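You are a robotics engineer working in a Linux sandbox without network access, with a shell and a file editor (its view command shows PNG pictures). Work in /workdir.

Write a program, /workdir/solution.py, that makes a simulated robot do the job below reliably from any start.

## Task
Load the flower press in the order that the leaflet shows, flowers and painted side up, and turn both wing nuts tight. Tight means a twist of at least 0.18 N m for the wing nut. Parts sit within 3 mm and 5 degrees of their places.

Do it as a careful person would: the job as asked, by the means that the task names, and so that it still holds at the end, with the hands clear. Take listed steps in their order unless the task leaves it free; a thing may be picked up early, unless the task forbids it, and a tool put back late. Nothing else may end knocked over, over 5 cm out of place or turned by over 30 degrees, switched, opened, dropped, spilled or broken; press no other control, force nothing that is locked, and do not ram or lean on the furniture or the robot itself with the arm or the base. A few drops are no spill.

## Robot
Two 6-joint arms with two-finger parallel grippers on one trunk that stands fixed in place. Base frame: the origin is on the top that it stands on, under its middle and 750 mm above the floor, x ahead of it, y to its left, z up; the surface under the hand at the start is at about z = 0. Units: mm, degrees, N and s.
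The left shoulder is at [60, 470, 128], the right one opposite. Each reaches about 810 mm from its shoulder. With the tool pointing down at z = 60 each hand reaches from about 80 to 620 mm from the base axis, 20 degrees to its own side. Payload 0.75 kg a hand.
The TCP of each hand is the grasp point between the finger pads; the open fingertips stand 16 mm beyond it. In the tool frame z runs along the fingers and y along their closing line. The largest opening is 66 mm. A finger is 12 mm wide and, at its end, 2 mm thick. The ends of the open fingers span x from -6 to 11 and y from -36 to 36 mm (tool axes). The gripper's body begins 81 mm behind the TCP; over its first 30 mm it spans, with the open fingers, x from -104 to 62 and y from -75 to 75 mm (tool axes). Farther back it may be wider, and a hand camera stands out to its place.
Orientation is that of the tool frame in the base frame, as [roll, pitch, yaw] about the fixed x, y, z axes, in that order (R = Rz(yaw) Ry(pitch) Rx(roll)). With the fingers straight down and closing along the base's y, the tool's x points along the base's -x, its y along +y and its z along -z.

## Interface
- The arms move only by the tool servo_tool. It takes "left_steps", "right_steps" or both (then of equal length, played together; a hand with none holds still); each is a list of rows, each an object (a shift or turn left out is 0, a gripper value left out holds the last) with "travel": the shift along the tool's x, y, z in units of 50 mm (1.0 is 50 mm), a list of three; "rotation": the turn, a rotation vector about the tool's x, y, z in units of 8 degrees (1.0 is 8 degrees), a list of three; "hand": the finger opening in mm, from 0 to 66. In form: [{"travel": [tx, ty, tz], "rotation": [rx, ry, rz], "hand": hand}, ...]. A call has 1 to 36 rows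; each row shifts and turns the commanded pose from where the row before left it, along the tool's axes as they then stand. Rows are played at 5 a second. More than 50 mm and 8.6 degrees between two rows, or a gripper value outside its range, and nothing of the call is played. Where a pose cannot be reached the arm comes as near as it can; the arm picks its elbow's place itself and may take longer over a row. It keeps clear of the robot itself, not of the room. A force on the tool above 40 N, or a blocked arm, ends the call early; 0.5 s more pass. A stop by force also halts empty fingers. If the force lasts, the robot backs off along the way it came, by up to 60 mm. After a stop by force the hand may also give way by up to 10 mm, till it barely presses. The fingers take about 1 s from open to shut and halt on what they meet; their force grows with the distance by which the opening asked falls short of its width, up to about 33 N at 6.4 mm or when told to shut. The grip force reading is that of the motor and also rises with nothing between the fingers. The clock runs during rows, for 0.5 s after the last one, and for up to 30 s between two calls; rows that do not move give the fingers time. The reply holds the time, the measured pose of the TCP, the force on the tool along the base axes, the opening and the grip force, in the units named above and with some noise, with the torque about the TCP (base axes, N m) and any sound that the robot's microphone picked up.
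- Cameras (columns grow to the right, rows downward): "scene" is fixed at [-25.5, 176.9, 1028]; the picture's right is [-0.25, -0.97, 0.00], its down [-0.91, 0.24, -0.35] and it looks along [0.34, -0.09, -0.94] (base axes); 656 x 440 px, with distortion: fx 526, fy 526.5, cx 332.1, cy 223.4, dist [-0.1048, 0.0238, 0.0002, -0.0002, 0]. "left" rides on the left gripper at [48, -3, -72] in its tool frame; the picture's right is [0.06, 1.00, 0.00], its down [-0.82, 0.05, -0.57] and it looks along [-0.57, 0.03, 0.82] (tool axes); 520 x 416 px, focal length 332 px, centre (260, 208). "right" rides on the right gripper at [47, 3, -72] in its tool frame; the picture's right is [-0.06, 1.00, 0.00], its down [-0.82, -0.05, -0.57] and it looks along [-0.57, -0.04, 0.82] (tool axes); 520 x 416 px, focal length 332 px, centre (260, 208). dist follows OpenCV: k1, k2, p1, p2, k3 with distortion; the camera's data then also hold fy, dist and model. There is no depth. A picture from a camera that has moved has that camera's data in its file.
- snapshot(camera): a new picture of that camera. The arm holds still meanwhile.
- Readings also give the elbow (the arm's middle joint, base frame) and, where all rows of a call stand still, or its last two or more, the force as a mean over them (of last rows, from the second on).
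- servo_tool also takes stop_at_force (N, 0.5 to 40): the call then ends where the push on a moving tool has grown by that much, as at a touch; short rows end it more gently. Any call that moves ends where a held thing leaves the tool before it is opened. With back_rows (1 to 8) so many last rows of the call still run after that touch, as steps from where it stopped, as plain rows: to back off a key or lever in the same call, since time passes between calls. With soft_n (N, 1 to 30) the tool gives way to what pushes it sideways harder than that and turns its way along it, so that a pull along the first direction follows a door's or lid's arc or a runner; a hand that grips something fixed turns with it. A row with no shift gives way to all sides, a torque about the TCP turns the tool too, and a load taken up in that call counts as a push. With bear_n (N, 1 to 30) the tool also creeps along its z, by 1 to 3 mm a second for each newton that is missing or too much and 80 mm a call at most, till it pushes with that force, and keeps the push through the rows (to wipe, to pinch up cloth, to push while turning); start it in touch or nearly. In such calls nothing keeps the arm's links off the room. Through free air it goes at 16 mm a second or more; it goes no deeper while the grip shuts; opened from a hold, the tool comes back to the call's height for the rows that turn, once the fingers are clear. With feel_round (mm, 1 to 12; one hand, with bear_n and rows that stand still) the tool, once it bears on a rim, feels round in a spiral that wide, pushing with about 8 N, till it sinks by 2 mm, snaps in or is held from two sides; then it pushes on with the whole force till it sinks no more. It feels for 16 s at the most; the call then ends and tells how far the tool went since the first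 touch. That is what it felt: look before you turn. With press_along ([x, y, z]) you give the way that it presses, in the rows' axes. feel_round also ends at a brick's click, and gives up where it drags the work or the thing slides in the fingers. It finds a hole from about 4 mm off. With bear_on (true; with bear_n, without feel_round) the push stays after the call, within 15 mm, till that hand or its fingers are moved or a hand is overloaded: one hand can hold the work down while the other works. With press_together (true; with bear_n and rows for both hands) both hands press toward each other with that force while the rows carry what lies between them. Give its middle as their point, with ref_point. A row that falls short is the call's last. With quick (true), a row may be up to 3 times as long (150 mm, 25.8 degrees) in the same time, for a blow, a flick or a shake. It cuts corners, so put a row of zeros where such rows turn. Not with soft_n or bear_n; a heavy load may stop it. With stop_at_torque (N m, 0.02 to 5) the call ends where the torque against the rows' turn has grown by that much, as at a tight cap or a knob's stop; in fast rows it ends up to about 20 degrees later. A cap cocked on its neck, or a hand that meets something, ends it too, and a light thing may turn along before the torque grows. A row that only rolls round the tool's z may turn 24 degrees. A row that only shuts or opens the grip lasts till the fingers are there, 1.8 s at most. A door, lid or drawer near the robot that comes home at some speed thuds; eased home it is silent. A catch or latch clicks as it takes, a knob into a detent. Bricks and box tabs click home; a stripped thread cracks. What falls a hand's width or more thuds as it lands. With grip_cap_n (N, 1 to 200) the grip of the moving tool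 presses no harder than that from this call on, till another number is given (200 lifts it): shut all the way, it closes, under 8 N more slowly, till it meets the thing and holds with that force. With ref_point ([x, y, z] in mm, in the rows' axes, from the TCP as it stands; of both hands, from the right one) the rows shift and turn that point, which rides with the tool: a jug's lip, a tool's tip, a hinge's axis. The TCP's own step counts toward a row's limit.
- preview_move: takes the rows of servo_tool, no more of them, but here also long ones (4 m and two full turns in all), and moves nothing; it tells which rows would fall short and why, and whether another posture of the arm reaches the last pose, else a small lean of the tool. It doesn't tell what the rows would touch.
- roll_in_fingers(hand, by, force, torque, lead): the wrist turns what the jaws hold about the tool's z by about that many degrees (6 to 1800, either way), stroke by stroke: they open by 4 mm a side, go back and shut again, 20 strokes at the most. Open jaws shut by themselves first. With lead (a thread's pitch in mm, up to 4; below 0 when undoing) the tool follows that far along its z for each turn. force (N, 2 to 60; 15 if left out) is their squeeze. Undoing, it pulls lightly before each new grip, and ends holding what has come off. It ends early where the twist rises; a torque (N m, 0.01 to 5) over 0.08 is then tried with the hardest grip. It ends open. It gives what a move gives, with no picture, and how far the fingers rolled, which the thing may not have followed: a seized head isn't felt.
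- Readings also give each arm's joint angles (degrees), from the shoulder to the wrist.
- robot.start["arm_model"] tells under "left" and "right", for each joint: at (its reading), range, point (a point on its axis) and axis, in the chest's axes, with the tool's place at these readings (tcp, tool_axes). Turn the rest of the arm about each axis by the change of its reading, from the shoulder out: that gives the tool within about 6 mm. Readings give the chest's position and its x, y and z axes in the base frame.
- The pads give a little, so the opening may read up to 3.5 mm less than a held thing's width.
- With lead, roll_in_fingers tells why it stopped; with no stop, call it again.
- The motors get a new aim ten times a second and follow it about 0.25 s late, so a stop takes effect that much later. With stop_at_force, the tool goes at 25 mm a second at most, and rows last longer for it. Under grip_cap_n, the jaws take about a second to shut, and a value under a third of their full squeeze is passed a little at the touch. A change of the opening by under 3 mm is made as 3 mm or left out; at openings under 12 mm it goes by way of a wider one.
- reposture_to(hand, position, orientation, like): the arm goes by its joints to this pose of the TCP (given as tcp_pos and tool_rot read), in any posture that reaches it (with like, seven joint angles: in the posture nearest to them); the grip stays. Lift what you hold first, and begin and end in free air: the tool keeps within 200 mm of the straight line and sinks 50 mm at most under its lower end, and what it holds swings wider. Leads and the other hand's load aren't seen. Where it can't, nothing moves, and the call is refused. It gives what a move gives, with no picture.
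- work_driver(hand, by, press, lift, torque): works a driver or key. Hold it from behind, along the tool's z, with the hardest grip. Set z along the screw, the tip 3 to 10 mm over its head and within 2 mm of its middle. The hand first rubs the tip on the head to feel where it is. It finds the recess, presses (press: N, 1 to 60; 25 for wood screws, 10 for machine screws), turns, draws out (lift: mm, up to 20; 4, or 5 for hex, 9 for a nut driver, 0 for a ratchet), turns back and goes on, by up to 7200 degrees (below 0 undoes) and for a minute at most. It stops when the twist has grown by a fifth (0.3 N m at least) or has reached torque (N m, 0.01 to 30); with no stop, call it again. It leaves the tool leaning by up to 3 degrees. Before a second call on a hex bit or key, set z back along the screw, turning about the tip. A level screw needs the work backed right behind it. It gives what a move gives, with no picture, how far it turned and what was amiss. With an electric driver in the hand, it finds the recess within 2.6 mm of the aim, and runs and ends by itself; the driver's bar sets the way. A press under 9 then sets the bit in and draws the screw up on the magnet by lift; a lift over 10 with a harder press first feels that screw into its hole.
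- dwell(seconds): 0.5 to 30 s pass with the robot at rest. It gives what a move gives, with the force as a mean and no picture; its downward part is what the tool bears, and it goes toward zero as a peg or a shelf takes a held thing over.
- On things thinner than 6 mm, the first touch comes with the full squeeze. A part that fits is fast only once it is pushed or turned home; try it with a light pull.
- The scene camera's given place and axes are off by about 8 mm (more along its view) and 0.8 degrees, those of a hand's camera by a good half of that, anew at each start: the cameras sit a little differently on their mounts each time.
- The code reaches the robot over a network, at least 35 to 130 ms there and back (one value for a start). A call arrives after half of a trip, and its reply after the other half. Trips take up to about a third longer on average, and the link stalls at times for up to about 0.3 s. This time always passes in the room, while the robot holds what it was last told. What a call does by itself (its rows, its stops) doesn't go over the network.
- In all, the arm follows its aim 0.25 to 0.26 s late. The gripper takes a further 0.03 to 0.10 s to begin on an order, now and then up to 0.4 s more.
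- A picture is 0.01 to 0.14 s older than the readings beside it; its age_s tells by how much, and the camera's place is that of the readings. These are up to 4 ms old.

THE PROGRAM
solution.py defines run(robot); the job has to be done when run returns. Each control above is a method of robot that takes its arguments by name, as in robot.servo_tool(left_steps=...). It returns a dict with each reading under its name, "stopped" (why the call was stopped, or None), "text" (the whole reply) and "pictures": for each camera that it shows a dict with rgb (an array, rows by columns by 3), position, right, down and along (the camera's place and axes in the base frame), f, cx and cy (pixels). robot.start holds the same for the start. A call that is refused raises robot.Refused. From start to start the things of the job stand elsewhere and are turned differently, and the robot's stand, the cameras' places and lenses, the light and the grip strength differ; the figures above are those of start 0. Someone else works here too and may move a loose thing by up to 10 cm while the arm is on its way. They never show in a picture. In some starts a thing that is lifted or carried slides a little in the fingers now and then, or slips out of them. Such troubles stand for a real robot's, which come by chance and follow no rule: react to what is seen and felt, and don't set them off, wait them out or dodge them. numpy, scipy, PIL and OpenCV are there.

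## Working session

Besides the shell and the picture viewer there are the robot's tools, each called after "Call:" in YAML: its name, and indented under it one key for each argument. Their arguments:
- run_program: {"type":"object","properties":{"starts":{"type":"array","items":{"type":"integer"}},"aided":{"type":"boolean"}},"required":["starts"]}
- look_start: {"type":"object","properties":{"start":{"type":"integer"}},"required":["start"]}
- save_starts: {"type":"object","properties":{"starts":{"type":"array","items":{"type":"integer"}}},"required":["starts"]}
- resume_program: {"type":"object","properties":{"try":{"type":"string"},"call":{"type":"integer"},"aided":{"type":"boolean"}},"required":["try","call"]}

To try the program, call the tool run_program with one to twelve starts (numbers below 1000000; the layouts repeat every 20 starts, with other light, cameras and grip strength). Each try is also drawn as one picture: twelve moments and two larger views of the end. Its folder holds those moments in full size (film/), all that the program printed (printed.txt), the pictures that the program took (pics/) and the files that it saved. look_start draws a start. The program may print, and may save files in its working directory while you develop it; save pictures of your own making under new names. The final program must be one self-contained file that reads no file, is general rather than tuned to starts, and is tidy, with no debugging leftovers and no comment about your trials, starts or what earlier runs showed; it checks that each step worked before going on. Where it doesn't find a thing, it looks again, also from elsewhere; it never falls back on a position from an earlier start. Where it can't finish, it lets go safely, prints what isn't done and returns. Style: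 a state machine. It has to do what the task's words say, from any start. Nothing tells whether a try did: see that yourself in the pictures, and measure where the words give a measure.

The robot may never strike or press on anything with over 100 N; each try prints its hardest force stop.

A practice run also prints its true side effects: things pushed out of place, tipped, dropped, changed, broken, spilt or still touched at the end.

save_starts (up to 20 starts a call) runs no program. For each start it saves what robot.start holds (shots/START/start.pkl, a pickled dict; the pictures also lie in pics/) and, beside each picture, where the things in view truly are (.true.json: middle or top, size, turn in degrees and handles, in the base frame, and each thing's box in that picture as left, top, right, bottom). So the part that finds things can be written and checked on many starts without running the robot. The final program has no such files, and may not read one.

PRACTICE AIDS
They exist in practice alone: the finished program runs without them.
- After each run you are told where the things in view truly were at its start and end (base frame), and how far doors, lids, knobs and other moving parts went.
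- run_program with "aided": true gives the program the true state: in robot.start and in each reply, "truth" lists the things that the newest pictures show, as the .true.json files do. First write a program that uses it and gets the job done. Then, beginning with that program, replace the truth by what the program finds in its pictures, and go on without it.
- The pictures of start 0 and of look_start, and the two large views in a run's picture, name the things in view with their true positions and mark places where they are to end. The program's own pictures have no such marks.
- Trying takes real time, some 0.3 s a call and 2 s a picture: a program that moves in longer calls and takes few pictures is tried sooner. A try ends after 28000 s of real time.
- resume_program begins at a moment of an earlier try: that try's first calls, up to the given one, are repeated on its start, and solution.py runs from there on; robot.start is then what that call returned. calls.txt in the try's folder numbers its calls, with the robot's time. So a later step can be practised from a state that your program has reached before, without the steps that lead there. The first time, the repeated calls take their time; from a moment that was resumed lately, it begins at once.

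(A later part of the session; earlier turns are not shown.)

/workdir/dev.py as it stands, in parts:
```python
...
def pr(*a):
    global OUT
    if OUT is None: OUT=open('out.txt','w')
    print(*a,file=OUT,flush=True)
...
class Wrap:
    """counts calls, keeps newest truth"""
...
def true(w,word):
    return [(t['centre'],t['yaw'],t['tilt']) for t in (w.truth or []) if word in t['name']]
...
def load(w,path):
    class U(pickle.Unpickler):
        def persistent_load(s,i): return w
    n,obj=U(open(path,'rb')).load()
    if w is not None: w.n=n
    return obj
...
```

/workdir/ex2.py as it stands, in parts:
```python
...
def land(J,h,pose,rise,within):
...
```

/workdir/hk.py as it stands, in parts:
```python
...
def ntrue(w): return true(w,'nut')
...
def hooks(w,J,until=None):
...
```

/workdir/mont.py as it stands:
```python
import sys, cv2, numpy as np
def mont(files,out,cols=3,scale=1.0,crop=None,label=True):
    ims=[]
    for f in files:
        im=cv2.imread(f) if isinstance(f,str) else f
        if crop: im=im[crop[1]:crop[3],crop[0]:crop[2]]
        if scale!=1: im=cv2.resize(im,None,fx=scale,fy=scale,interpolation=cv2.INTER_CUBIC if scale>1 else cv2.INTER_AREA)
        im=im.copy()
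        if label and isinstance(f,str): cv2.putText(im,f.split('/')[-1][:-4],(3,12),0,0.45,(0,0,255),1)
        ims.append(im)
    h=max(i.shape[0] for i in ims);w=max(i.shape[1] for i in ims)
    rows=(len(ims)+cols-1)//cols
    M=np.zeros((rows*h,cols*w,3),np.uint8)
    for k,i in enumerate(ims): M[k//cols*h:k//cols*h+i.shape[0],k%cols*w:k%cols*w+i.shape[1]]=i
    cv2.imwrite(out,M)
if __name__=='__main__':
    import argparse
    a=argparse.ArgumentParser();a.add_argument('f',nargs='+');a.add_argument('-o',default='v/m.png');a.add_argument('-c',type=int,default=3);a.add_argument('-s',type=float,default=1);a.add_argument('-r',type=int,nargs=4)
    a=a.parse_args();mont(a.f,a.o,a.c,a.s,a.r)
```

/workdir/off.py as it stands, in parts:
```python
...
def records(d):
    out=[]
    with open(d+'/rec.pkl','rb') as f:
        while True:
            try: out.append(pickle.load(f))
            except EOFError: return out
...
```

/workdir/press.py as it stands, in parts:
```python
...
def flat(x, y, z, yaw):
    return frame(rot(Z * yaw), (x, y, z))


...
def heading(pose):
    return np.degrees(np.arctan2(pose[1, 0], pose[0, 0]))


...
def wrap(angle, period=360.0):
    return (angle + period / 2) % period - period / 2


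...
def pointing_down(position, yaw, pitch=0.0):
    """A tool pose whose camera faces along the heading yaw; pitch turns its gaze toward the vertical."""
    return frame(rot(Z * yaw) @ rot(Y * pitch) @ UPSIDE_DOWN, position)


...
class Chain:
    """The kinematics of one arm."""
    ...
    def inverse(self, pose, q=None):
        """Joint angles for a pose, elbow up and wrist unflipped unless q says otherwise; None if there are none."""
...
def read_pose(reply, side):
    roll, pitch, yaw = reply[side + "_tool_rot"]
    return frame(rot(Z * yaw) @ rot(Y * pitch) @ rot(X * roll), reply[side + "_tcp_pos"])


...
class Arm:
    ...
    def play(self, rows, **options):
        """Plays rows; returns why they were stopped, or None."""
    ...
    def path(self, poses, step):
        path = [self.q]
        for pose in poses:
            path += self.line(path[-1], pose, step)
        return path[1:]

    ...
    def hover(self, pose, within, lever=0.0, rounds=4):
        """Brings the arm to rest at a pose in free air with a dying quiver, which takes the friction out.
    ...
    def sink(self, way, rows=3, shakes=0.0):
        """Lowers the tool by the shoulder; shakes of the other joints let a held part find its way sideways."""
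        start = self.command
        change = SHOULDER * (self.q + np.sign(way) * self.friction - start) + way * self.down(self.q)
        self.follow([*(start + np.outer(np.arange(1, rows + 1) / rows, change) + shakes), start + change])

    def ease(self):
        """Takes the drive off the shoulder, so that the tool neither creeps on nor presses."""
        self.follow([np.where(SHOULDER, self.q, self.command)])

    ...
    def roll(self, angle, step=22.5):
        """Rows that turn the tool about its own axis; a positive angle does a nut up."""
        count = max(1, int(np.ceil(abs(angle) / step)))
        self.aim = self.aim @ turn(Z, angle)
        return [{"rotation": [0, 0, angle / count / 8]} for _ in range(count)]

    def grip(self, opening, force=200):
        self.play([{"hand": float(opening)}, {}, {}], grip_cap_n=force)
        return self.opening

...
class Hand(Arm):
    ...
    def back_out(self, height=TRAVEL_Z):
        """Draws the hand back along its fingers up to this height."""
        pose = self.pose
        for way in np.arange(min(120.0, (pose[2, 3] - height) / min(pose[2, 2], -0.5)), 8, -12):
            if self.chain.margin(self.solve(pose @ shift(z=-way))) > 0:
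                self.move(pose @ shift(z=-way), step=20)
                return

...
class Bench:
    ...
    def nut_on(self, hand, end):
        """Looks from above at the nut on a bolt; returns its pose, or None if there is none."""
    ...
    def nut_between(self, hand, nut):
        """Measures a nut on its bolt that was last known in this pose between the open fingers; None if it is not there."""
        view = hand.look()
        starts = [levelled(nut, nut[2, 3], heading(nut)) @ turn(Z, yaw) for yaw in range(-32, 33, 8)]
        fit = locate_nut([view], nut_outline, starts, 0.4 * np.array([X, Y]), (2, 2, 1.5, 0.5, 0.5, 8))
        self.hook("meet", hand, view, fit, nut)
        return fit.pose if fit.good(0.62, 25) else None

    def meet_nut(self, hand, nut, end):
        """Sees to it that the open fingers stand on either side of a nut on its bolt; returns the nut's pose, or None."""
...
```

View /workdir/v/m.png

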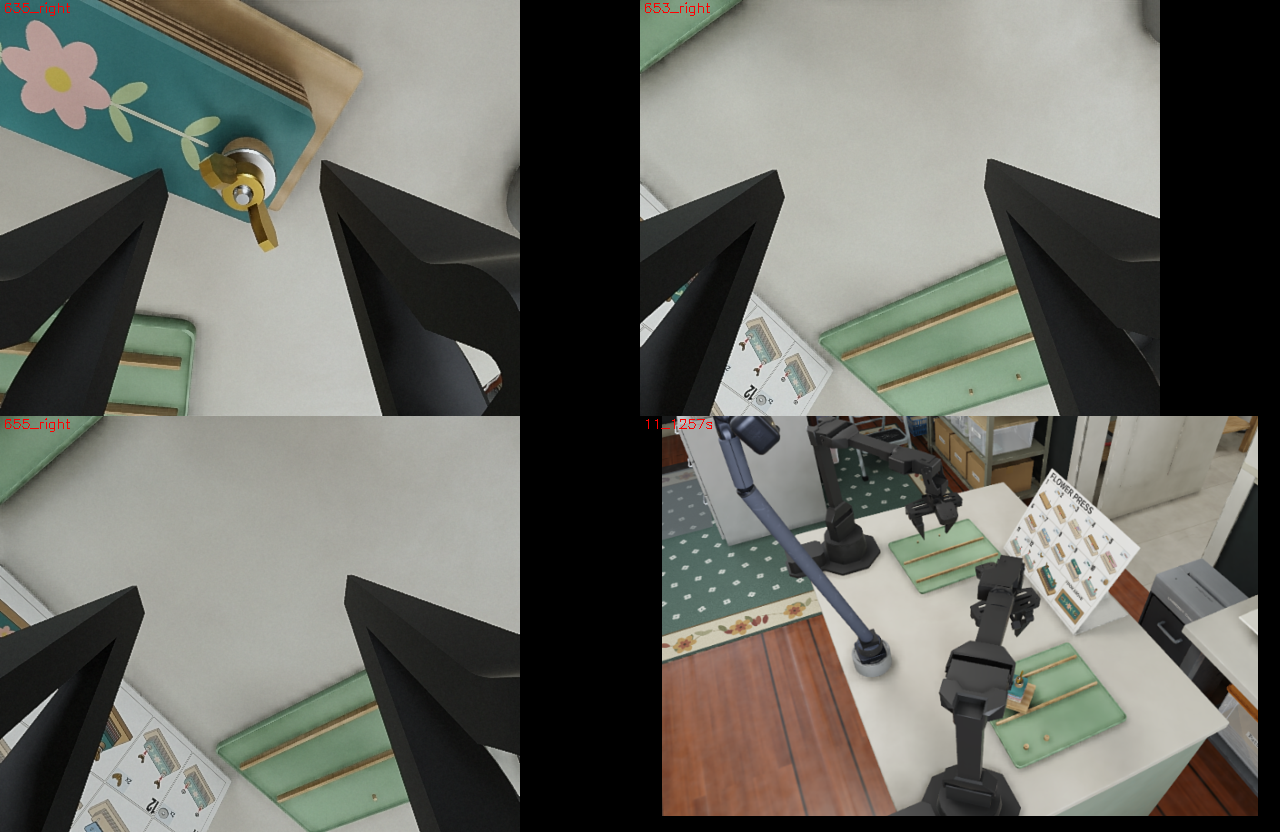

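```bash
cd /workdir && cat > t77.py <<'E'
import glob,re,numpy as np
rows=[]
for f in sorted(glob.glob('runs/04[5-9]*/out.txt')+glob.glob('runs/05*/out.txt')):
    last=None
    for l in open(f):
        m=re.match(r'\s+meet (\d+) q6 (-?\d+) \[([^\]]*)\]',l)
        if m: last=[float(x) for x in m.group(3).split()]
        m=re.match(r'\s+stroke (\d+) (\S+) (\S+) \[([^\]]*)\] (.*)',l)
        if m and last:
            tw=[float(x) for x in m.group(4).split(',')]
            st=not m.group(5).startswith('None')
            rows.append((*last,float(m.group(2)),max(tw),st,len(tw)>1))
            if st: print(f,m.group(1),last,round(float(m.group(2))),round(float(m.group(3))),tw,m.group(5)[:70])
r=np.array(rows,float)
print(len(r))
s=r[r[:,6]>0]
for lo in range(-4,12,2):
    k=(s[:,2]>=lo)&(s[:,2]<lo+2); print(lo,k.sum(),'tight',(s[k,4]>.2).sum(),'stops',s[k,5].sum())
print(np.percentile(s[:,0],[5,25,50,75,95]),np.percentile(s[:,1],[5,25,50,75,95]))
E
python3 t77.py
```

```text
runs/045_start30/out.txt 1145 [-0.05, -1.65, 6.54] 2179 96 [0.0, 0.06, 0.06, 0.22, 0.32, 0.02] stopped in row 1 (right hand): the held thing left the tool; the comma
runs/049_start41/out.txt 943 [-1.5, -1.09, 8.53] 2135 110 [0.0, -0.01, 0.07, 0.15, 0.34, 0.32, -0.01] stopped in row 1 (right hand): the held thing left the tool; the comma
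runs/049_start41/out.txt 1053 [0.09, -2.21, 4.77] 847 202 [0.0] stopped in row 11 (right hand): the held thing left the tool; the comm
runs/054_start116/out.txt 984 [-1.51, -0.56, 6.51] 2131 123 [0.0, 0.04, 0.12, 0.25, 0.18, 0.19, 0.03] stopped in row 1 (right hand): the held thing left the tool; the comma
runs/054_start123/out.txt 1115 [-1.2, 0.41, 7.96] 2144 161 [0.0, -0.02, 0.11, 0.08, 0.01, 0.02, 0.07, 0.17] stopped in row 1 (right hand): the held thing left the tool; the comma
runs/054_start124/out.txt 1125 [-1.82, -0.12, 8.74] 2110 161 [0.0, 0.0, 0.09, 0.04, 0.0, 0.06, 0.06, 0.1] stopped in row 1 (right hand): the held thing left the tool; the comma
589
-4 0 tight 0 stops 0.0
-2 0 tight 0 stops 0.0
0 10 tight 8 stops 0.0
2 25 tight 14 stops 0.0
4 48 tight 19 stops 0.0
6 59 tight 11 stops 3.0
8 44 tight 10 stops 2.0
10 19 tight 8 stops 0.0
[-2.142 -1.2   -0.53   0.18   1.008] [-2.03  -1.49  -0.98  -0.48   0.388]
```

```bash
cd /workdir && grep -n -i -B3 -A3 "left the tool" runs/051_start*/calls.txt | cut -c1-330 | head -80; cat runs/051_start110/printed.txt
```

```text
The card is in its place.
The lavender is in its place.
The card is in its place.
The fern is in its place.
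The card is in its place.
The daisy is in its place.
The card is in its place.
The board is in its place.
The spacer is in its place.
The spacer is in its place.
The washer is in its place.
The washer is in its place.
The nut is in its place.
The nut is in its place.
tighten: the wrist was stopped while turning a nut
tighten: the fingertips have missed the base
tighten: the fingertips have missed the base
tighten: the fingertips have missed the base
tighten: the fingertips have missed the base
tighten: the fingertips have missed the base
Not done: tighten a nut, tighten a nut, tighten a nut
```

```bash
cd /workdir && sed -n 583,592p runs/054_start124/calls.txt | cut -c1-200; ls runs/054_start124/ck_* | tail -12; cat ex2.py | head -60; cat dev.py | head -80
```

```text
583 1120.4 s servo_tool
584 1121.7 s servo_tool
585 1122.5 s servo_tool
586 1123.2 s servo_tool
587 1124.6 s servo_tool
588 1127.0 s servo_tool
589 1128.6 s servo_tool
590 1129.6 s servo_tool
591 1134.4 s servo_tool
592 1135.5 s servo_tool
runs/054_start124/ck_451.pkl
runs/054_start124/ck_453.pkl
runs/054_start124/ck_475.pkl
runs/054_start124/ck_487.pkl
runs/054_start124/ck_501.pkl
runs/054_start124/ck_503.pkl
runs/054_start124/ck_594.pkl
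runs/054_start124/ck_611.pkl
runs/054_start124/ck_628.pkl
runs/054_start124/ck_645.pkl
runs/054_start124/ck_662.pkl
runs/054_start124/ck_77.pkl
from hk import *
def begin(robot,ck):
    w=Wrap(robot); J=load(w,ck); J.link.robot=w
    if 'left_tcp_pos' in robot.start: J.link.reply=robot.start
    hooks(w,J); return w,J
def F(J,h): return np.array(J.link.reply[h.side+'_wrist_force'])
def land(J,h,pose,rise,within):
    goal=h.solve(pose)
    c=h.hover(h.true_pose(goal-rise*h.down(goal)),within); f0=F(J,h)[2]
    c=h.sink(c,(h.pose-pose)[2,3]+1,rows=5)
    for _ in range(4):
        z=h.pose[2,3]; pr('    land',round((h.pose-pose)[2,3],1),F(J,h))
        if F(J,h)[2]>8: break
        c=h.sink(c,3,rows=2)
        if z-h.pose[2,3]<.4: break
    h.follow([c+SHOULDER*(h.q-c)],rest=1); pr('    eased',round((h.pose-pose)[2,3],1),F(J,h))
def see(h,held,name,spread=(3,3,2,4,6,8)):
    v=h.look(); f=v.fit(nut_outline,inv(h.mount)@held,spread,(14,9,6,4,3,2)); p=h.mount@f.pose
    cv2.imwrite(name+'.png',draw(v,[(nut_outline,f.pose)],2)[130:430,340:700])
    return p,round(f.share,2)
def desc(p):
    a=p[:3,2]; y=p[:3,1]*np.sign(p[1,1])
    return np.r_[p[:3,3],np.degrees(np.arctan2(a[0],-a[2])),np.degrees(np.arcsin(y[0])),np.degrees(np.arcsin(y[2]))]
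"""dev harness: logging, checkpoints, truth"""
import sys, os, pickle, time, copy
sys.path.insert(0,'/workdir')
import numpy as np, cv2
import press as P
from press import *
np.set_printoptions(precision=2,suppress=True,linewidth=170)
OUT=None
def pr(*a):
    global OUT
    if OUT is None: OUT=open('out.txt','w')
    print(*a,file=OUT,flush=True)
REC=None
def strip(r):
    r=dict(r)
    if 'pictures' in r: r['pictures']={c:{a:b for a,b in p.items() if a!='rgb'} for c,p in r['pictures'].items()}
    return r
def rec(x):
    global REC
    if REC is None: REC=open('rec.pkl','wb')
    pickle.dump(x,REC); REC.flush()
class Wrap:
    """counts calls, keeps newest truth"""
    def __init__(s,robot,n=0):
        s._r=robot; s.start=robot.start; s.Refused=robot.Refused; s.n=n; s.truth=robot.start.get('truth'); s.t=0
        pickle.dump(robot.start,open('start.pkl','wb'))
    def __getattr__(s,name):
        f=getattr(s._r,name)
        def g(**k):
            s.n+=1
            try: r=f(**k)
            except s.Refused as e:
                rec((name,k,'refused '+str(e))); raise
            rec((name,k,strip(r)))
            if r.get('truth'): s.truth=r['truth']
            if 'time_s' in r: s.t=r['time_s']
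            return r
        return g
def true(w,word):
    return [(t['centre'],t['yaw'],t['tilt']) for t in (w.truth or []) if word in t['name']]
class Pk(pickle.Pickler):
    def persistent_id(s,o): return 'robot' if isinstance(o,Wrap) else None
def save(w,obj,name):
    with open(f'ck_{name}.pkl','wb') as f:
        p=Pk(f);p.dump((w.n,obj))
    pr('checkpoint',name,'call',w.n,'t',w.t)
def load(w,path):
    class U(pickle.Unpickler):
        def persistent_load(s,i): return w
    n,obj=U(open(path,'rb')).load()
    if w is not None: w.n=n
    return obj
def draw(v,items,scale=1):
    im=np.clip(v.rgb[...,::-1]*255,0,255).astype(np.uint8)
    im=cv2.resize(im,None,fx=scale,fy=scale,interpolation=cv2.INTER_CUBIC)
    for outline,pose in items:
        _,px,_=v.trace(outline,pose)
        for u in (px+.5)*scale-.5: cv2.circle(im,(int(round(u[0])),int(round(u[1]))),0 if scale==1 else 1,(0,0,255),-1)
    return im
def xyh(p): return np.r_[p[:3,3],heading(p),tilt(p)]
```

```bash
cd /workdir && cat > ex6.py <<'E'
from hk import *
from off import records
REC124=list(records('/workdir/runs/054_start124'))
def begin(robot,upto):
    w=Wrap(robot); J=load(w,'/workdir/runs/054_start124/ck_503.pkl'); J.link.robot=w; w.n=578
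    J.link.reply=robot.start
    hooks(w,J)
    for n,k,r in REC124[578:upto]:
        q=getattr(w,n)(**k)
        if n=='servo_tool':
            J.link.reply=q; show(w,J)
    for arm in J.hands:
        read=read_pose(J.link.reply,arm.side)
        arm.q=arm.chain.inverse(read,np.array(J.link.reply[arm.side+'_joint angles'])[Chain.MOVING]); arm.aim=read; arm.watching=False
    return w,J
def show(w,J,*a):
    r=J.link.reply
    pr(w.n,r['time_s'],r['right_tcp_pos'],r['right_tool_rot'],'F',r['right_wrist_force'],r['right_wrist_torque'],'w',r['right_gripper_width'],r['right_finger_force'],'L',r['left_wrist_force'],(r['stopped'] or '')[:50],*a)
def shot(w,J,name):
    im=w.snapshot(camera='right')['pictures']['right']['rgb']
    cv2.imwrite(name+'.png',cv2.resize(im[60:300,110:410,::-1],None,fx=2,fy=2,interpolation=cv2.INTER_CUBIC))
    pr(name,true(w,'base'),ntrue(w))
E
cat > solution.py <<'E'
import sys; sys.path.insert(0,'/workdir')
from ex6 import *
@guarded
def run(robot):
    w,J=begin(robot,587); h=J.right
    shot(w,J,'a_stop')
    h.grip(48); show(w,J); shot(w,J,'b_open')
    h.play(h.roll(-60)); show(w,J); shot(w,J,'c_back')
    h.play(h.roll(-60)); show(w,J); shot(w,J,'d_back')
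E
grep -n "def records" -A8 off.py; head -5 off.py; python3 -c "import ex6; print(len(ex6.REC124))"
```

```text
19:def records(d):
20-    out=[]
21-    with open(d+'/rec.pkl','rb') as f:
22-        while True:
23-            try: out.append(pickle.load(f))
24-            except EOFError: return out
25-class Replay:
26-    """gives back the recorded replies of a run, with its pictures"""
27-    class Refused(Exception): pass
"""offline helpers"""
import pickle, time, json, glob, numpy as np, cv2
import press as P
from press import *
from dev import load, draw, xyh
681
```

Call:
resume_program:
  try: "054_start124"
  call: 578
  aided: true

```text
start 124: the program ran to its end; ended at 1128 s after 16 calls; force stops 0; side effects: press base is still touched; picture: runs/055_start124/film.png
truly, at the start (base frame, mm): flower press base middle [277.0, 19.0, 41.0], turned -30.0 degrees; corrugated card middle [247.0, 286.0, 16.0], turned -86.0 degrees; lavender blotter middle [392.0, -258.0, 16.0], turned -91.0 degrees; corrugated card middle [321.0, 289.0, 16.0], turned -87.0 degrees; fern blotter middle [242.0, -258.0, 16.0], turned -90.0 degrees; corrugated card middle [397.0, 292.0, 16.0], turned -88.0 degrees; daisy blotter middle [316.0, -258.0, 16.0], turned -89.0 degrees; corrugated card middle [470.0, 296.0, 16.0], turned -89.0 degrees; painted top board middle [466.0, -257.0, 19.0], turned -90.0 degrees; bobbin spacer middle [293.0, 418.0, 12.0], turned -88.0 degrees; washer middle [245.0, -388.0, 15.0], turned -90.0 degrees; bobbin spacer middle [377.0, 435.0, 12.0], turned 113.0 degrees; washer middle [300.0, -388.0, 15.0], turned -90.0 degrees; wing nut middle [402.0, -389.0, 12.0], turned -28.0 degrees; wing nut middle [551.0,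 -210.0, 6.0], turned 99.0 degrees; blotter tray middle [355.0, -293.0, 9.0], turned -90.0 degrees
truly, at the end (base frame, mm): flower press base middle [268.0, -4.0, 41.0], turned -13.0 degrees; corrugated card middle [269.0, -4.0, 18.0], turned -13.0 degrees; corrugated card middle [268.0, -5.0, 26.0], turned -13.0 degrees; corrugated card middle [269.0, -4.0, 34.0], turned -13.0 degrees; corrugated card middle [268.0, -5.0, 42.0], turned -13.0 degrees; painted top board middle [268.0, -4.0, 49.0], turned 166.0 degrees; bobbin spacer middle [334.0, -20.0, 60.0], turned -83.0 degrees; washer middle [334.0, -20.0, 68.0], turned 176.0 degrees; bobbin spacer middle [202.0, 12.0, 60.0], turned 48.0 degrees; washer middle [202.0, 12.0, 68.0], turned -88.0 degrees; wing nut middle [335.0, -20.0, 85.0], turned -101.0 degrees; wing nut middle [202.0, 12.0, 79.0], turned -173.0 degrees; press leaflet middle [634.0, 67.0, 133.0], turned -90.0 degrees; blotter tray middle [352.0, -296.0, 9.0], turned -90.0 degrees; card tray middle [355.0, 327.0, 7.0], turned -87.0 degrees
```

```bash
cd /workdir; cat runs/055_start124/out.txt | cut -c1-260; python3 mont.py runs/055_start124/{a_stop,b_open,c_back,d_back}.png -o v/m.png -c 2 -s 1.0
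```

```text
580 1117.5 [207.1, 1.7, 92.8] [179.8, -1.4, -69.8] F [0.1, 1.7, 0.7] [-0.09, 0.08, 0.01] w 20.3 0.1 L [-1.3, 1.0, 12.7] 
581 1118.2 [207.9, 2.1, 92.8] [-179.6, -1.3, -92.5] F [1.0, 2.7, 0.2] [-0.16, 0.1, 0.02] w 20.3 0.4 L [-0.1, -0.5, 11.4] 
582 1119.2 [209.4, 2.4, 92.6] [-179.1, -0.8, -115.4] F [0.7, 2.6, -0.2] [0.07, -0.08, 0.06] w 20.3 0.9 L [-1.3, 1.3, 12.0] 
583 1120.5 [208.8, 1.8, 92.7] [-178.9, -0.7, -138.6] F [1.6, 1.7, 1.6] [-0.18, -0.03, -0.01] w 19.9 0.6 L [-0.2, 0.7, 12.3] 
584 1121.2 [207.8, 1.8, 93.0] [-178.7, -0.1, -159.8] F [2.9, 3.9, 1.7] [-0.17, -0.01, 0.31] w 20.6 2.4 L [0.9, -0.3, 11.5] 
585 1122.0 [206.8, 2.4, 92.8] [-178.7, 0.5, 178.4] F [1.2, 3.5, -0.8] [-0.12, 0.08, 0.46] w 20.6 2.7 L [-0.3, -0.1, 11.2] 
586 1122.9 [205.9, 3.5, 92.8] [-179.2, 0.7, 157.4] F [2.5, 6.0, 0.0] [-0.16, -0.15, 0.72] w 20.6 2.5 L [0.5, 0.0, 12.2] 
587 1123.8 [205.2, 4.0, 93.5] [-179.6, 1.1, 135.7] F [1.9, 3.8, -1.8] [-0.16, -0.2, 0.97] w 21.0 4.2 L [0.4, -0.6, 10.9] 
a_stop [([269.0, -4.0, 41.0], -13.0, 0)] [([335.0, -20.0, 85.0], -101.0, 0), ([203.0, 11.0, 79.0], -173.0, 0)]
589 1125.4 [206.5, 3.0, 93.3] [-179.4, 0.9, 129.2] F [0.7, 0.3, -0.4] [0.27, 0.0, -0.02] w 47.9 0.1 L [-0.4, -0.2, 11.5] 
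b_open [([268.0, -4.0, 41.0], -13.0, 0)] [([335.0, -20.0, 85.0], -101.0, 0), ([202.0, 12.0, 79.0], -173.0, 0)]
591 1126.7 [207.3, 2.6, 93.3] [-178.8, 0.1, -171.2] F [-0.3, 0.5, 0.0] [0.1, 0.06, -0.02] w 47.9 0.0 L [0.0, 1.0, 11.2] 
c_back [([268.0, -4.0, 41.0], -13.0, 0)] [([335.0, -20.0, 85.0], -101.0, 0), ([202.0, 12.0, 79.0], -173.0, 0)]
593 1128.0 [207.6, 2.5, 93.3] [-179.3, -1.0, -111.2] F [1.2, 1.4, -1.0] [0.12, 0.01, 0.03] w 47.9 0.0 L [0.2, 0.8, 12.3] 
d_back [([268.0, -4.0, 41.0], -13.0, 0)] [([335.0, -20.0, 85.0], -101.0, 0), ([202.0, 12.0, 79.0], -173.0, 0)]
```

View /workdir/v/m.png

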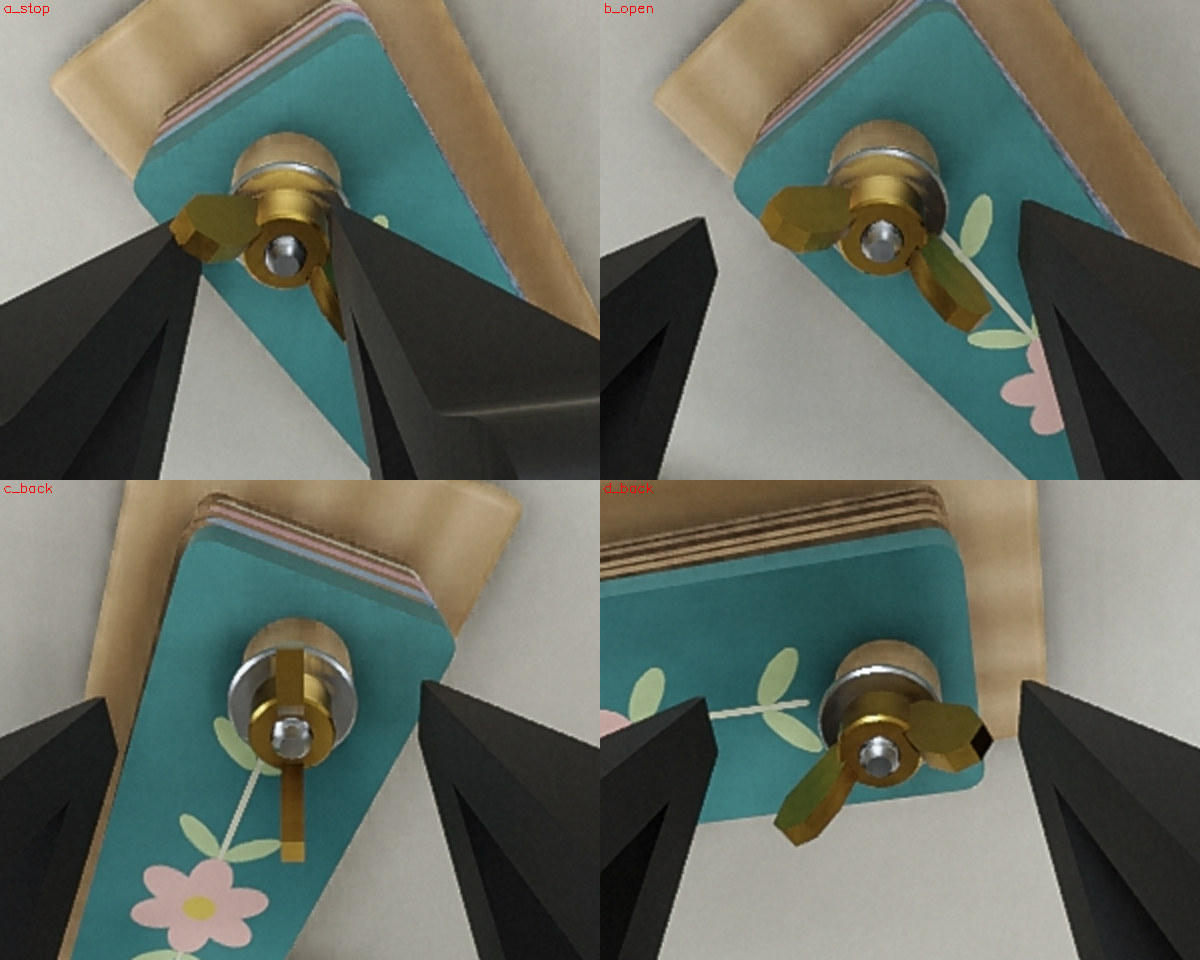

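```bash
cd /workdir && cat >> ex6.py <<'E'
def cycle(w,J,nut,depth,n,fork=20.0,step=23):
    h=J.right
    for _ in range(2):
        x,y,z=(inv(h.pose)@nut)[:3,3]
        if np.hypot(x,y)>3.6:
            h.hover(pointing_down((*nut[:2,3],nut[2,3]+depth),heading(h.pose)),(1.5,1.5,3))
        elif abs(z-depth)>1.0:
            h.sink(z-depth,rows=1); h.ease()
    pos=(inv(h.pose)@nut)[:3,3]
    start=wrap(h.q[5]+heading(h.pose)-heading(nut)+90+FORK_PLAY-FORK_SLACK,180)
    stopped=h.play(h.roll(start-h.q[5])+[{"hand":fork}],grip_cap_n=200); tw=[0.0]; ff=[]; turned=0
    while not stopped and tw[-1]<TIGHT and turned<150-start-5:
        s=np.clip((TIGHT+0.04-tw[-1])/0.014,7,step)
        stopped=h.play(h.roll(s,24)); turned+=s; r=J.link.reply
        tw.append(r['right_wrist_torque'][2]); ff.append(r['right_finger_force'])
    pr('cycle',n,round(w.t),'pos',pos,'->',(inv(h.pose)@nut)[:3,3],'turned',round(turned),tw,ff,(stopped or '')[:60])
    return stopped,tw
E
cat > solution.py <<'E'
import sys; sys.path.insert(0,'/workdir')
from ex6 import *
@guarded
def run(robot):
    w,J=begin(robot,578); h=J.right; events=0; t0=time.time()
    nut=J.nut_between(h,flat(205.1,10.4,84.5,heading(h.pose)+90+45-200))
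    for n in range(16):
        if nut is None:
            h.back_out(); nut=J.nut_on(h,-1); nut=J.meet_nut(h,nut,-1)
        stopped,tw=cycle(w,J,nut,10.0,n)
        if stopped:
            events+=1; show(w,J); shot(w,J,f'e{n}_a')
            J.left.sink(14,rows=2); show(w,J)
            for k in range(3):
                st=h.play(h.roll(-20)); show(w,J)
            shot(w,J,f'e{n}_b')
            h.grip(48); show(w,J); shot(w,J,f'e{n}_c')
            nut=None
            if events>=4: break
        else:
            st=h.play(h.roll(-190)+[{"hand":48.0}]+[{}]); 
            if st: show(w,J,'reverse'); J.left.sink(14,rows=2); h.grip(48)
            nut=J.nut_between(h,flat(*nut[:3,3],heading(h.pose)+90-FORK_PLAY))
        if time.time()-t0>1500: break
E
```

```text
(no output)
```

Call:
resume_program:
  try: "054_start124"
  call: 578
  aided: true

```text
start 124: the program ran to its end; ended at 1349 s after 170 calls; force stops 0; side effects: press base is still touched; picture: runs/056_start124/film.png
truly, at the start (base frame, mm): flower press base middle [277.0, 19.0, 41.0], turned -30.0 degrees; corrugated card middle [247.0, 286.0, 16.0], turned -86.0 degrees; lavender blotter middle [392.0, -258.0, 16.0], turned -91.0 degrees; corrugated card middle [321.0, 289.0, 16.0], turned -87.0 degrees; fern blotter middle [242.0, -258.0, 16.0], turned -90.0 degrees; corrugated card middle [397.0, 292.0, 16.0], turned -88.0 degrees; daisy blotter middle [316.0, -258.0, 16.0], turned -89.0 degrees; corrugated card middle [470.0, 296.0, 16.0], turned -89.0 degrees; painted top board middle [466.0, -257.0, 19.0], turned -90.0 degrees; bobbin spacer middle [293.0, 418.0, 12.0], turned -88.0 degrees; washer middle [245.0, -388.0, 15.0], turned -90.0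 degrees; bobbin spacer middle [377.0, 435.0, 12.0], turned 113.0 degrees; washer middle [300.0, -388.0, 15.0], turned -90.0 degrees; wing nut middle [402.0, -389.0, 12.0], turned -28.0 degrees; wing nut middle [551.0, -210.0, 6.0], turned 99.0 degrees; blotter tray middle [355.0, -293.0, 9.0], turned -90.0 degrees
truly, at the end (base frame, mm): flower press base middle [264.0, 9.0, 41.0], turned -29.0 degrees; corrugated card middle [264.0, 8.0, 18.0], turned -29.0 degrees; lavender blotter middle [265.0, 9.0, 22.0], turned 151.0 degrees; corrugated card middle [263.0, 8.0, 26.0], turned -29.0 degrees; fern blotter middle [264.0, 9.0, 30.0], turned 151.0 degrees; corrugated card middle [264.0, 9.0, 34.0], turned -29.0 degrees; corrugated card middle [263.0, 8.0, 42.0], turned -29.0 degrees; painted top board middle [263.0, 9.0, 49.0], turned 150.0 degrees; bobbin spacer middle [323.0, -23.0, 60.0], turned -98.0 degrees; washer middle [323.0, -24.0, 68.0], turned 161.0 degrees; bobbin spacer middle [204.0, 42.0, 60.0], turned 32.0 degrees; washer middle [204.0, 42.0, 68.0], turned -104.0 degrees; wing nut middle [323.0, -24.0, 85.0], turned -117.0 degrees; wing nut middle [204.0, 42.0, 79.0], turned 82.0 degrees; press leaflet middle [634.0, 67.0, 133.0], turned -90.0 degrees; blotter tray middle [352.0, -296.0, 9.0], turned -90.0 degrees
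```

```bash
cd /workdir; cat runs/056_start124/out.txt | cut -c1-250; ls runs/056_start124/*.png
```

```text
  meet 0 q6 -32 [-2.23 -0.15  8.73] dyaw 4.4 0.92 60.0 [204.93  10.55  84.62] [([269.0, -6.0, 41.0], -12.0, 0)] [([335.0, -20.0, 85.0], -100.0, 0), ([202.0, 9.0, 79.0], -45.0, 0)]
cycle 0 1124 pos [-1.66 -0.52 10.46] -> [ 0.59  2.25 10.06] turned 113 [0.0, -0.01, 0.08, -0.03, 0.27, 0.35, 0.46] [0.9, 0.9, 0.0, 3.1, 3.2, 3.0] 
589 1125.8 [207.3, 2.4, 94.2] [-179.0, -0.4, -140.0] F [1.3, 4.2, 0.7] [-0.06, 0.1, -0.02] w 19.6 0.0 L [-5.1, 4.6, 0.6] stopped in row 3 (right hand): the held thing left reverse
  meet 1128 q6 33 [-2.83  2.54 10.45] dyaw 27.7 0.45 27.0 [205.16  12.49  84.35] [([269.0, -5.0, 41.0], -13.0, 0)] [([335.0, -20.0, 85.0], -101.0, 0), ([202.0, 11.0, 79.0], -128.0, 0)]
  nut 1132 [ 204.97   12.     84.74 -127.      0.09   -0.09] 0.79 49.0 [([335.0, -20.0, 85.0], -101.0, 0), ([202.0, 11.0, 79.0], -128.0, 0)]
  meet 1143 q6 22 [-1.35 -0.55  2.16] dyaw -1.8 0.92 55.0 [205.11  12.47  84.44] [([269.0, -5.0, 41.0], -13.0, 0)] [([335.0, -20.0, 85.0], -101.0, 0), ([203.0, 11.0, 79.0], -128.0, 0)]
cycle 1 1150 pos [-0.41 -1.24 11.06] -> [ 1.78  0.23 10.74] turned 46 [0.0, 0.06, 0.6] [1.0, 4.3] 
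  meet 1154 q6 -95 [ 0.16 -5.08 11.89] dyaw -7.5 0.86 56.0 [205.75  16.2   85.23] [([269.0, -3.0, 41.0], -15.0, 0)] [([334.0, -20.0, 85.0], -103.0, 0), ([203.0, 15.0, 79.0], -62.0, 0)]
cycle 2 1170 pos [0.13 0.14 9.03] -> [ 1.    0.18 10.23] turned 111 [0.0, 0.03, 0.07, 0.16, 0.27, 0.39, 0.46] [0.1, 0.9, 1.5, 1.8, 2.6, 2.2] 
  meet 1173 q6 -97 [ 1.55 -1.31 11.85] dyaw -18.9 0.91 61.0 [205.73  16.77  84.88] [([269.0, -3.0, 41.0], -15.0, 0)] [([334.0, -20.0, 85.0], -103.0, 0), ([203.0, 15.0, 79.0], -73.0, 0)]
cycle 3 1182 pos [ 1.33 -0.   10.98] -> [ 0.58 -0.26 12.39] turned 100 [0.0, 0.04, 0.03, 0.16, 0.33, 0.44] [0.3, 0.1, 2.3, 4.1, 4.1] 
  meet 1185 q6 -98 [ 1.01 -5.63 11.77] dyaw 30.9 0.33 21.0 [206.64  22.    85.01] [([269.0, 1.0, 41.0], -17.0, 0)] [([334.0, -19.0, 85.0], -105.0, 0), ([204.0, 21.0, 79.0], -139.0, 0)]
  nut 1190 [ 205.84   22.     84.58 -139.38    0.29   -0.04] 0.9 57.0 [([334.0, -19.0, 85.0], -105.0, 0), ([204.0, 21.0, 79.0], -139.0, 0)]
  meet 1198 q6 34 [-2.14 -0.12  3.74] dyaw -1.3 0.93 56.0 [205.56  22.2   84.77] [([269.0, 1.0, 41.0], -17.0, 0)] [([334.0, -19.0, 85.0], -105.0, 0), ([204.0, 21.0, 79.0], -139.0, 0)]
cycle 4 1206 pos [-1.43 -0.6  11.84] -> [ 1.71  0.89 10.35] turned 46 [0.0, 0.02, 0.57] [1.5, 3.2] 
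  meet 1209 q6 -83 [ 2.08 -0.21 12.18] dyaw -18.9 0.88 58.0 [206.3   21.16  84.83] [([269.0, 0.0, 41.0], -17.0, 0)] [([334.0, -20.0, 85.0], -105.0, 0), ([203.0, 19.0, 79.0], -86.0, 0)]
cycle 5 1217 pos [ 1.21 -0.72 10.44] -> [ 1.51 -0.37 10.67] turned 84 [0.0, 0.06, 0.16, 0.34, 0.35, 0.43] [0.2, 0.3, 2.2, 1.9, 2.3] 
  meet 1220 q6 -100 [ 1.64 -1.76 10.99] dyaw -19.9 0.9 60.0 [206.27  22.57  84.7 ] [([269.0, 1.0, 41.0], -17.0, 0)] [([333.0, -19.0, 85.0], -105.0, 0), ([204.0, 21.0, 79.0], -70.0, 0)]
cycle 6 1228 pos [ 1.64 -1.76 10.99] -> [ 1.15  1.07 11.91] turned 106 [0.0, 0.01, 0.05, 0.14, 0.36, 0.4, 0.5] [0.3, 0.1, 1.9, 2.6, 2.8, 3.7] 
  meet 1231 q6 -95 [ 4.18 -5.85  9.75] dyaw 4.8 0.3 19.0 [209.9   27.2   86.26] [([268.0, 2.0, 41.0], -18.0, 0)] [([333.0, -19.0, 85.0], -106.0, 0), ([204.0, 23.0, 79.0], -146.0, 0)]
  nut 1236 [ 205.96   24.72   84.73 -145.43    0.27   -0.04] 0.94 60.0 [([333.0, -19.0, 85.0], -106.0, 0), ([204.0, 23.0, 79.0], -146.0, 0)]
  meet 1246 q6 40 [ 0.46 -0.39  1.28] dyaw -1.8 0.88 53.0 [206.21  25.03  84.49] [([268.0, 2.0, 41.0], -18.0, 0)] [([333.0, -19.0, 85.0], -106.0, 0), ([204.0, 23.0, 79.0], -146.0, 0)]
cycle 7 1253 pos [ 1.73 -0.87 10.12] -> [ 1.9  -3.7  10.21] turned 46 [0.0, 0.1, 0.57] [1.8, 4.5] 
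  meet 1256 q6 -77 [ 1.56  1.78 10.82] dyaw -11.5 0.88 59.0 [206.27  25.07  84.8 ] [([268.0, 2.0, 41.0], -18.0, 0)] [([333.0, -19.0, 85.0], -106.0, 0), ([204.0, 23.0, 79.0], -85.0, 0)]
cycle 8 1264 pos [ 1.56  1.78 10.82] -> [ 2.39 -2.14 11.12] turned 90 [0.0, 0.0, 0.0, 0.26, 0.37, 0.43] [0.5, 2.7, 2.8, 2.8, 3.2] 
694 1265.2 [209.1, 20.5, 95.2] [-179.2, 0.3, -158.7] F [0.9, 3.0, 0.8] [-0.21, 0.14, -0.01] w 19.6 0.0 L [-3.7, 4.1, -0.2] stopped in row 3 (right hand): the held thing left reverse
  meet 1268 q6 52 [-0.12  0.9  10.35] dyaw -17.4 0.46 32.0 [206.5   28.08  84.45] [([268.0, 4.0, 41.0], -19.0, 0)] [([332.0, -19.0, 85.0], -107.0, 0), ([204.0, 26.0, 79.0], -147.0, 0)]
  nut 1271 [ 206.56   27.54   84.71 -146.82    0.29   -0.06] 0.92 59.0 [([333.0, -19.0, 85.0], -107.0, 0), ([204.0, 26.0, 79.0], -147.0, 0)]
  meet 1281 q6 42 [ 0.22 -0.32  2.3 ] dyaw -1.5 0.9 54.0 [206.74  27.91  84.47] [([269.0, 4.0, 41.0], -19.0, 0)] [([333.0, -19.0, 85.0], -107.0, 0), ([204.0, 26.0, 79.0], -147.0, 0)]
cycle 9 1290 pos [ 1.48 -0.52 10.57] -> [ 1.53 -3.86 10.64] turned 62 [0.0, 0.04, 0.24, 0.74] [0.5, 3.6, 5.4] 
716 1291.0 [211.4, 22.1, 94.8] [-179.2, 0.6, 169.6] F [0.9, 2.3, 1.1] [-0.23, 0.15, 0.01] w 20.3 0.0 L [-4.5, 4.1, -0.6] stopped in row 3 (right hand): the held thing left reverse
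  meet 1294 q6 84 [2.48 2.05 9.31] dyaw 35.7 0.56 35.0 [207.1   30.96  84.78] [([269.0, 5.0, 41.0], -21.0, 0)] [([333.0, -19.0, 85.0], -109.0, 0), ([205.0, 29.0, 79.0], -179.0, 0)]
  nut 1298 [ 207.86   30.53   84.9  -178.61    0.42    0.  ] 0.99 70.0 [([333.0, -19.0, 85.0], -109.0, 0), ([205.0, 29.0, 79.0], -179.0, 0)]
  meet 1310 q6 73 [-0.03 -0.55  4.28] dyaw -0.2 0.85 52.0 [207.88  31.07  84.64] [([269.0, 5.0, 41.0], -21.0, 0)] [([333.0, -19.0, 85.0], -109.0, 0), ([206.0, 30.0, 79.0], -179.0, 0)]
cycle 10 1317 pos [-0.3  -0.76 10.75] -> [ 2.02  0.55 13.83] turned 46 [0.0, -0.01, 0.83] [0.7, 10.1] 
  meet 1319 q6 -172 [ 3.19 -0.83 13.38] dyaw -10.4 0.92 49.0 [209.44  35.66  85.52] [([269.0, 7.0, 41.0], -23.0, 0)] [([332.0, -19.0, 85.0], -110.0, 0), ([207.0, 33.0, 79.0], -169.0, 0)]
cycle 11 1346 pos [-1.03  1.44  9.28] -> [ 1.47 -1.48  9.81] turned 69 [0.0, 0.01, -0.01, 0.0] [0.3, 0.3, 0.1] 
  meet 1349 q6 -32 [-9.6   1.95 10.09] dyaw 20.3 0.93 57.0 [206.46  42.49  84.93] [([264.0, 9.0, 41.0], -29.0, 0)] [([323.0, -24.0, 85.0], -117.0, 0), ([204.0, 42.0, 79.0], 82.0, 0)]
runs/056_start124/film.png
runs/056_start124/n01_nut.png
runs/056_start124/n02_nut.png
runs/056_start124/n03_nut.png
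runs/056_start124/n04_nut.png
runs/056_start124/n05_nut.png
```

```bash
cd /workdir && cat > t78.py <<'E'
import glob,re,numpy as np
for f in sorted(glob.glob('runs/049*/out.txt')+glob.glob('runs/054*/out.txt')):
    tight=False; zs=[]; land=[]; prev=''
    for l in open(f):
        m=re.match(r'\s+meet (\d+) q6 (-?\d+) \[([^\]]*)\] dyaw \S+ \S+ \S+ \[([^\]]*)\]',l)
        if m:
            z=float(m.group(4).split()[2]); d=float(m.group(3).split()[2])
            if tight: zs.append((z,d))
            if prev.startswith('  nut'): land.append(round(z+d-min(91.2,z+4),1))
        m=re.match(r'\s+stroke (\d+) (\S+) (\S+) \[([^\]]*)\] (.*)',l)
        tight=bool(m) and float(m.group(4).split(',')[-1])>=.42
        prev=l
    print(f[5:17],zs,land)
E
python3 t78.py; grep -n -B12 -A8 TROUBLE runs/054_start122/out.txt | cut -c1-200 | head -90
```

```text
049_start40/ [(84.0, 12.48), (84.96, 7.75), (83.81, 5.51)] [-0.4, -0.4, 0.6]
049_start41/ [(84.54, 5.4), (85.45, 11.19), (84.5, 5.18)] [-1.5, 0.1, 0.4, -0.9, -0.0]
049_start42/ [(85.39, 11.17), (83.59, 8.97), (85.4, 0.93)] [-0.3, -2.8, -3.4]
049_start43/ [(85.23, 4.15), (83.95, 6.91), (85.46, 3.87)] [0.5, -2.6, -1.4]
049_start44/ [(84.11, 3.99), (84.63, 7.57), (84.17, 2.41)] [-0.1, -0.7, -2.3]
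049_start45/ [(83.92, 10.58), (85.2, 2.52), (84.07, 7.85), (85.5, 4.93)] [-1.7, -2.0, -4.1, 0.3]
049_start46/ [(85.06, 8.16), (83.6, 6.39), (85.08, 4.42)] [0.1, -2.7, -0.4]
049_start47/ [(83.95, 2.64), (85.29, 7.12), (83.91, 5.28)] [0.3, -1.9, 0.2]
054_start115 [(84.32, 5.3), (82.6, 5.73), (84.48, 4.91)] [-1.0, 2.5, 0.4]
054_start116 [(83.84, 4.47), (84.69, 10.96), (84.16, 6.05)] [-1.8, -0.6, -1.0, 0.7]
054_start120 [(83.8, 6.32), (84.96, 10.99), (83.63, 6.54)] [-1.9, -0.2, -0.0]
054_start121 [(84.01, 8.93), (84.99, 9.51), (83.67, 3.02)] [-0.7, 1.1, -2.5]
054_start122 [(85.36, 4.51), (83.1, 6.44), (85.3, 3.9)] [-0.6, -0.1, 0.5, -0.4]
054_start123 [(84.76, 0.76), (83.79, 8.9), (84.58, 6.9)] [-2.1, -3.8, -1.6, 1.5]
054_start124 [] [-1.8]
054_start125 [(84.88, 2.42), (83.89, 8.54), (84.63, 3.84)] [-0.0, -1.5, -0.9]
054_start126 [(84.24, 11.8), (83.46, 12.29), (84.52, 5.19)] [-0.8, -0.5, 0.6]
054_start127 [(83.82, 7.4), (85.65, 8.99), (83.81, 4.3)] [-3.0, -1.7, -0.5]
054_start130 [(83.22, 4.89), (83.3, 6.57), (83.68, 4.64)] [-1.3, 0.6, -1.4]
054_start135 [(85.11, 10.35), (82.99, 3.06), (85.26, 5.23)] [0.0, -1.4, 0.6]
1-STATE survey None t 0 call 0 real 0 None [([304.0, 21.0, 41.0], -134.0, 0)]
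2-STATE read None t 79 call 35 real 147 [301.18  20.97  47.45] [([304.0, 21.0, 41.0], -134.0, 0)]
3-  leaflet 84 [541.   57.5   0.    0.    0.   -2. ] 0.9008016595214545 None
4-  leaflet 92 [544.   57.5   0.    0.    0.   -2. ] 0.8691996285095501 ['card', 'lavender', 'card', 'fern', 'card', 'daisy', 'card', 'board']
5-STATE fetch_base ('card', 0) t 92 call 40 real 168 [301.18  20.97  47.45] [([304.0, 21.0, 41.0], -134.0, 0)]
6:TROUBLE 214 call 107 fetch_base the base does not come to the work place None
7-STATE check_base ('card', 0) t 221 call 111 real 342 [263.24  -7.57  31.79] [([265.0, -7.0, 41.0], -150.0, 0)]
8-STATE fetch_base ('card', 0) t 225 call 114 real 348 [263.36  -7.81  31.65] [([265.0, -7.0, 41.0], -150.0, 0)]
9-STATE study ('card', 0) t 321 call 165 real 471 [269.26  -5.57   9.01] [([273.0, -8.0, 41.0], -171.0, 0)]
10-STATE fit_part ('card', 0) t 360 call 186 real 523 [267.47  -3.66   9.38] [([273.0, -8.0, 41.0], -171.0, 0)]
11-  plate [239.02 324.33  18.33 -88.36   0.01] [-1.07 -0.06  0.33] 1.0 115.0 card
12-  close [-0.33  0.43  0.19] 1.0 89.0
13-  grasp 379 0.89 71.0 [4.62 0.07 4.7 ] 51.0
14-  hover 390 [ 0.39 -0.08  1.84 -0.04] held [ 4.62  0.07  4.7  -0.07 -0.06  0.12]
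--
24-  grasp 420 0.8 66.0 [3.44 0.6  5.74] 51.0
25-  hover 428 [ 0.44 -0.65  1.75  0.08] held [ 3.44  0.6   5.74 -0.07 -0.22  0.17]
26-  near 430 -1.878374125968719
27-  sunk 432 5.682979233634768 [-1.8, -5.0, -0.8]
28-  sunk 434 13.45260011931461 [-2.9, -7.9, -1.5]
29-  end [13.99 12.7 ] 0.88 73.0 [ 3.84  0.54  5.67  0.43 -0.21  0.14]
30-STATE check_part ('lavender', 0) t 439 call 227 real 654 [267.8   -6.18   9.56] [([273.0, -10.0, 41.0], -170.0, 0)]
31-  ringcheck lavender 0.95 86.0 lavender [0.46 1.14 1.21]
32-STATE fit_part ('card', 0) t 439 call 228 real 654 [268.19  -9.34  10.73] [([273.0, -10.0, 41.0], -170.0, 0)]
33-  plate [312.92 324.83  18.14 -89.33   0.04] [-1.42  0.83  0.14] 0.95 105.0 card
34-  close [-0.56  0.09 -0.35] 1.0 89.0
35-  grasp 458 0.91 75.0 [3.12 0.09 5.73] 51.0
36:TROUBLE 458 call 239 fit_part the base is not where it was None
37-STATE check_base ('card', 0) t 477 call 249 real 725 [268.19  -9.34  10.73] [([273.0, -10.0, 41.0], -170.0, 0)]
38-STATE fetch_base ('card', 0) t 481 call 252 real 731 [267.98  -9.59  10.64] [([273.0, -10.0, 41.0], -170.0, 0)]
39-STATE study ('card', 0) t 481 call 252 real 731 [267.98  -9.59  10.64] [([273.0, -10.0, 41.0], -170.0, 0)]
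40-STATE check_part ('card', 0) t 481 call 252 real 731 [267.98  -9.59  10.64] [([273.0, -10.0, 41.0], -170.0, 0)]
41-  ringcheck card 0.91 131.0 lavender [ 0.96  1.26 -1.35]
42-  ringcheck card 0.86 111.0 lavender [ 0.15  1.07 -1.23]
43-  ringcheck card 0.83 109.0 lavender [ 0.97  1.26 -1.28]
44-STATE fit_part ('card', 0) t 490 call 259 real 745 [268.51  -9.6   10.64] [([273.0, -10.0, 41.0], -170.0, 0)]
```

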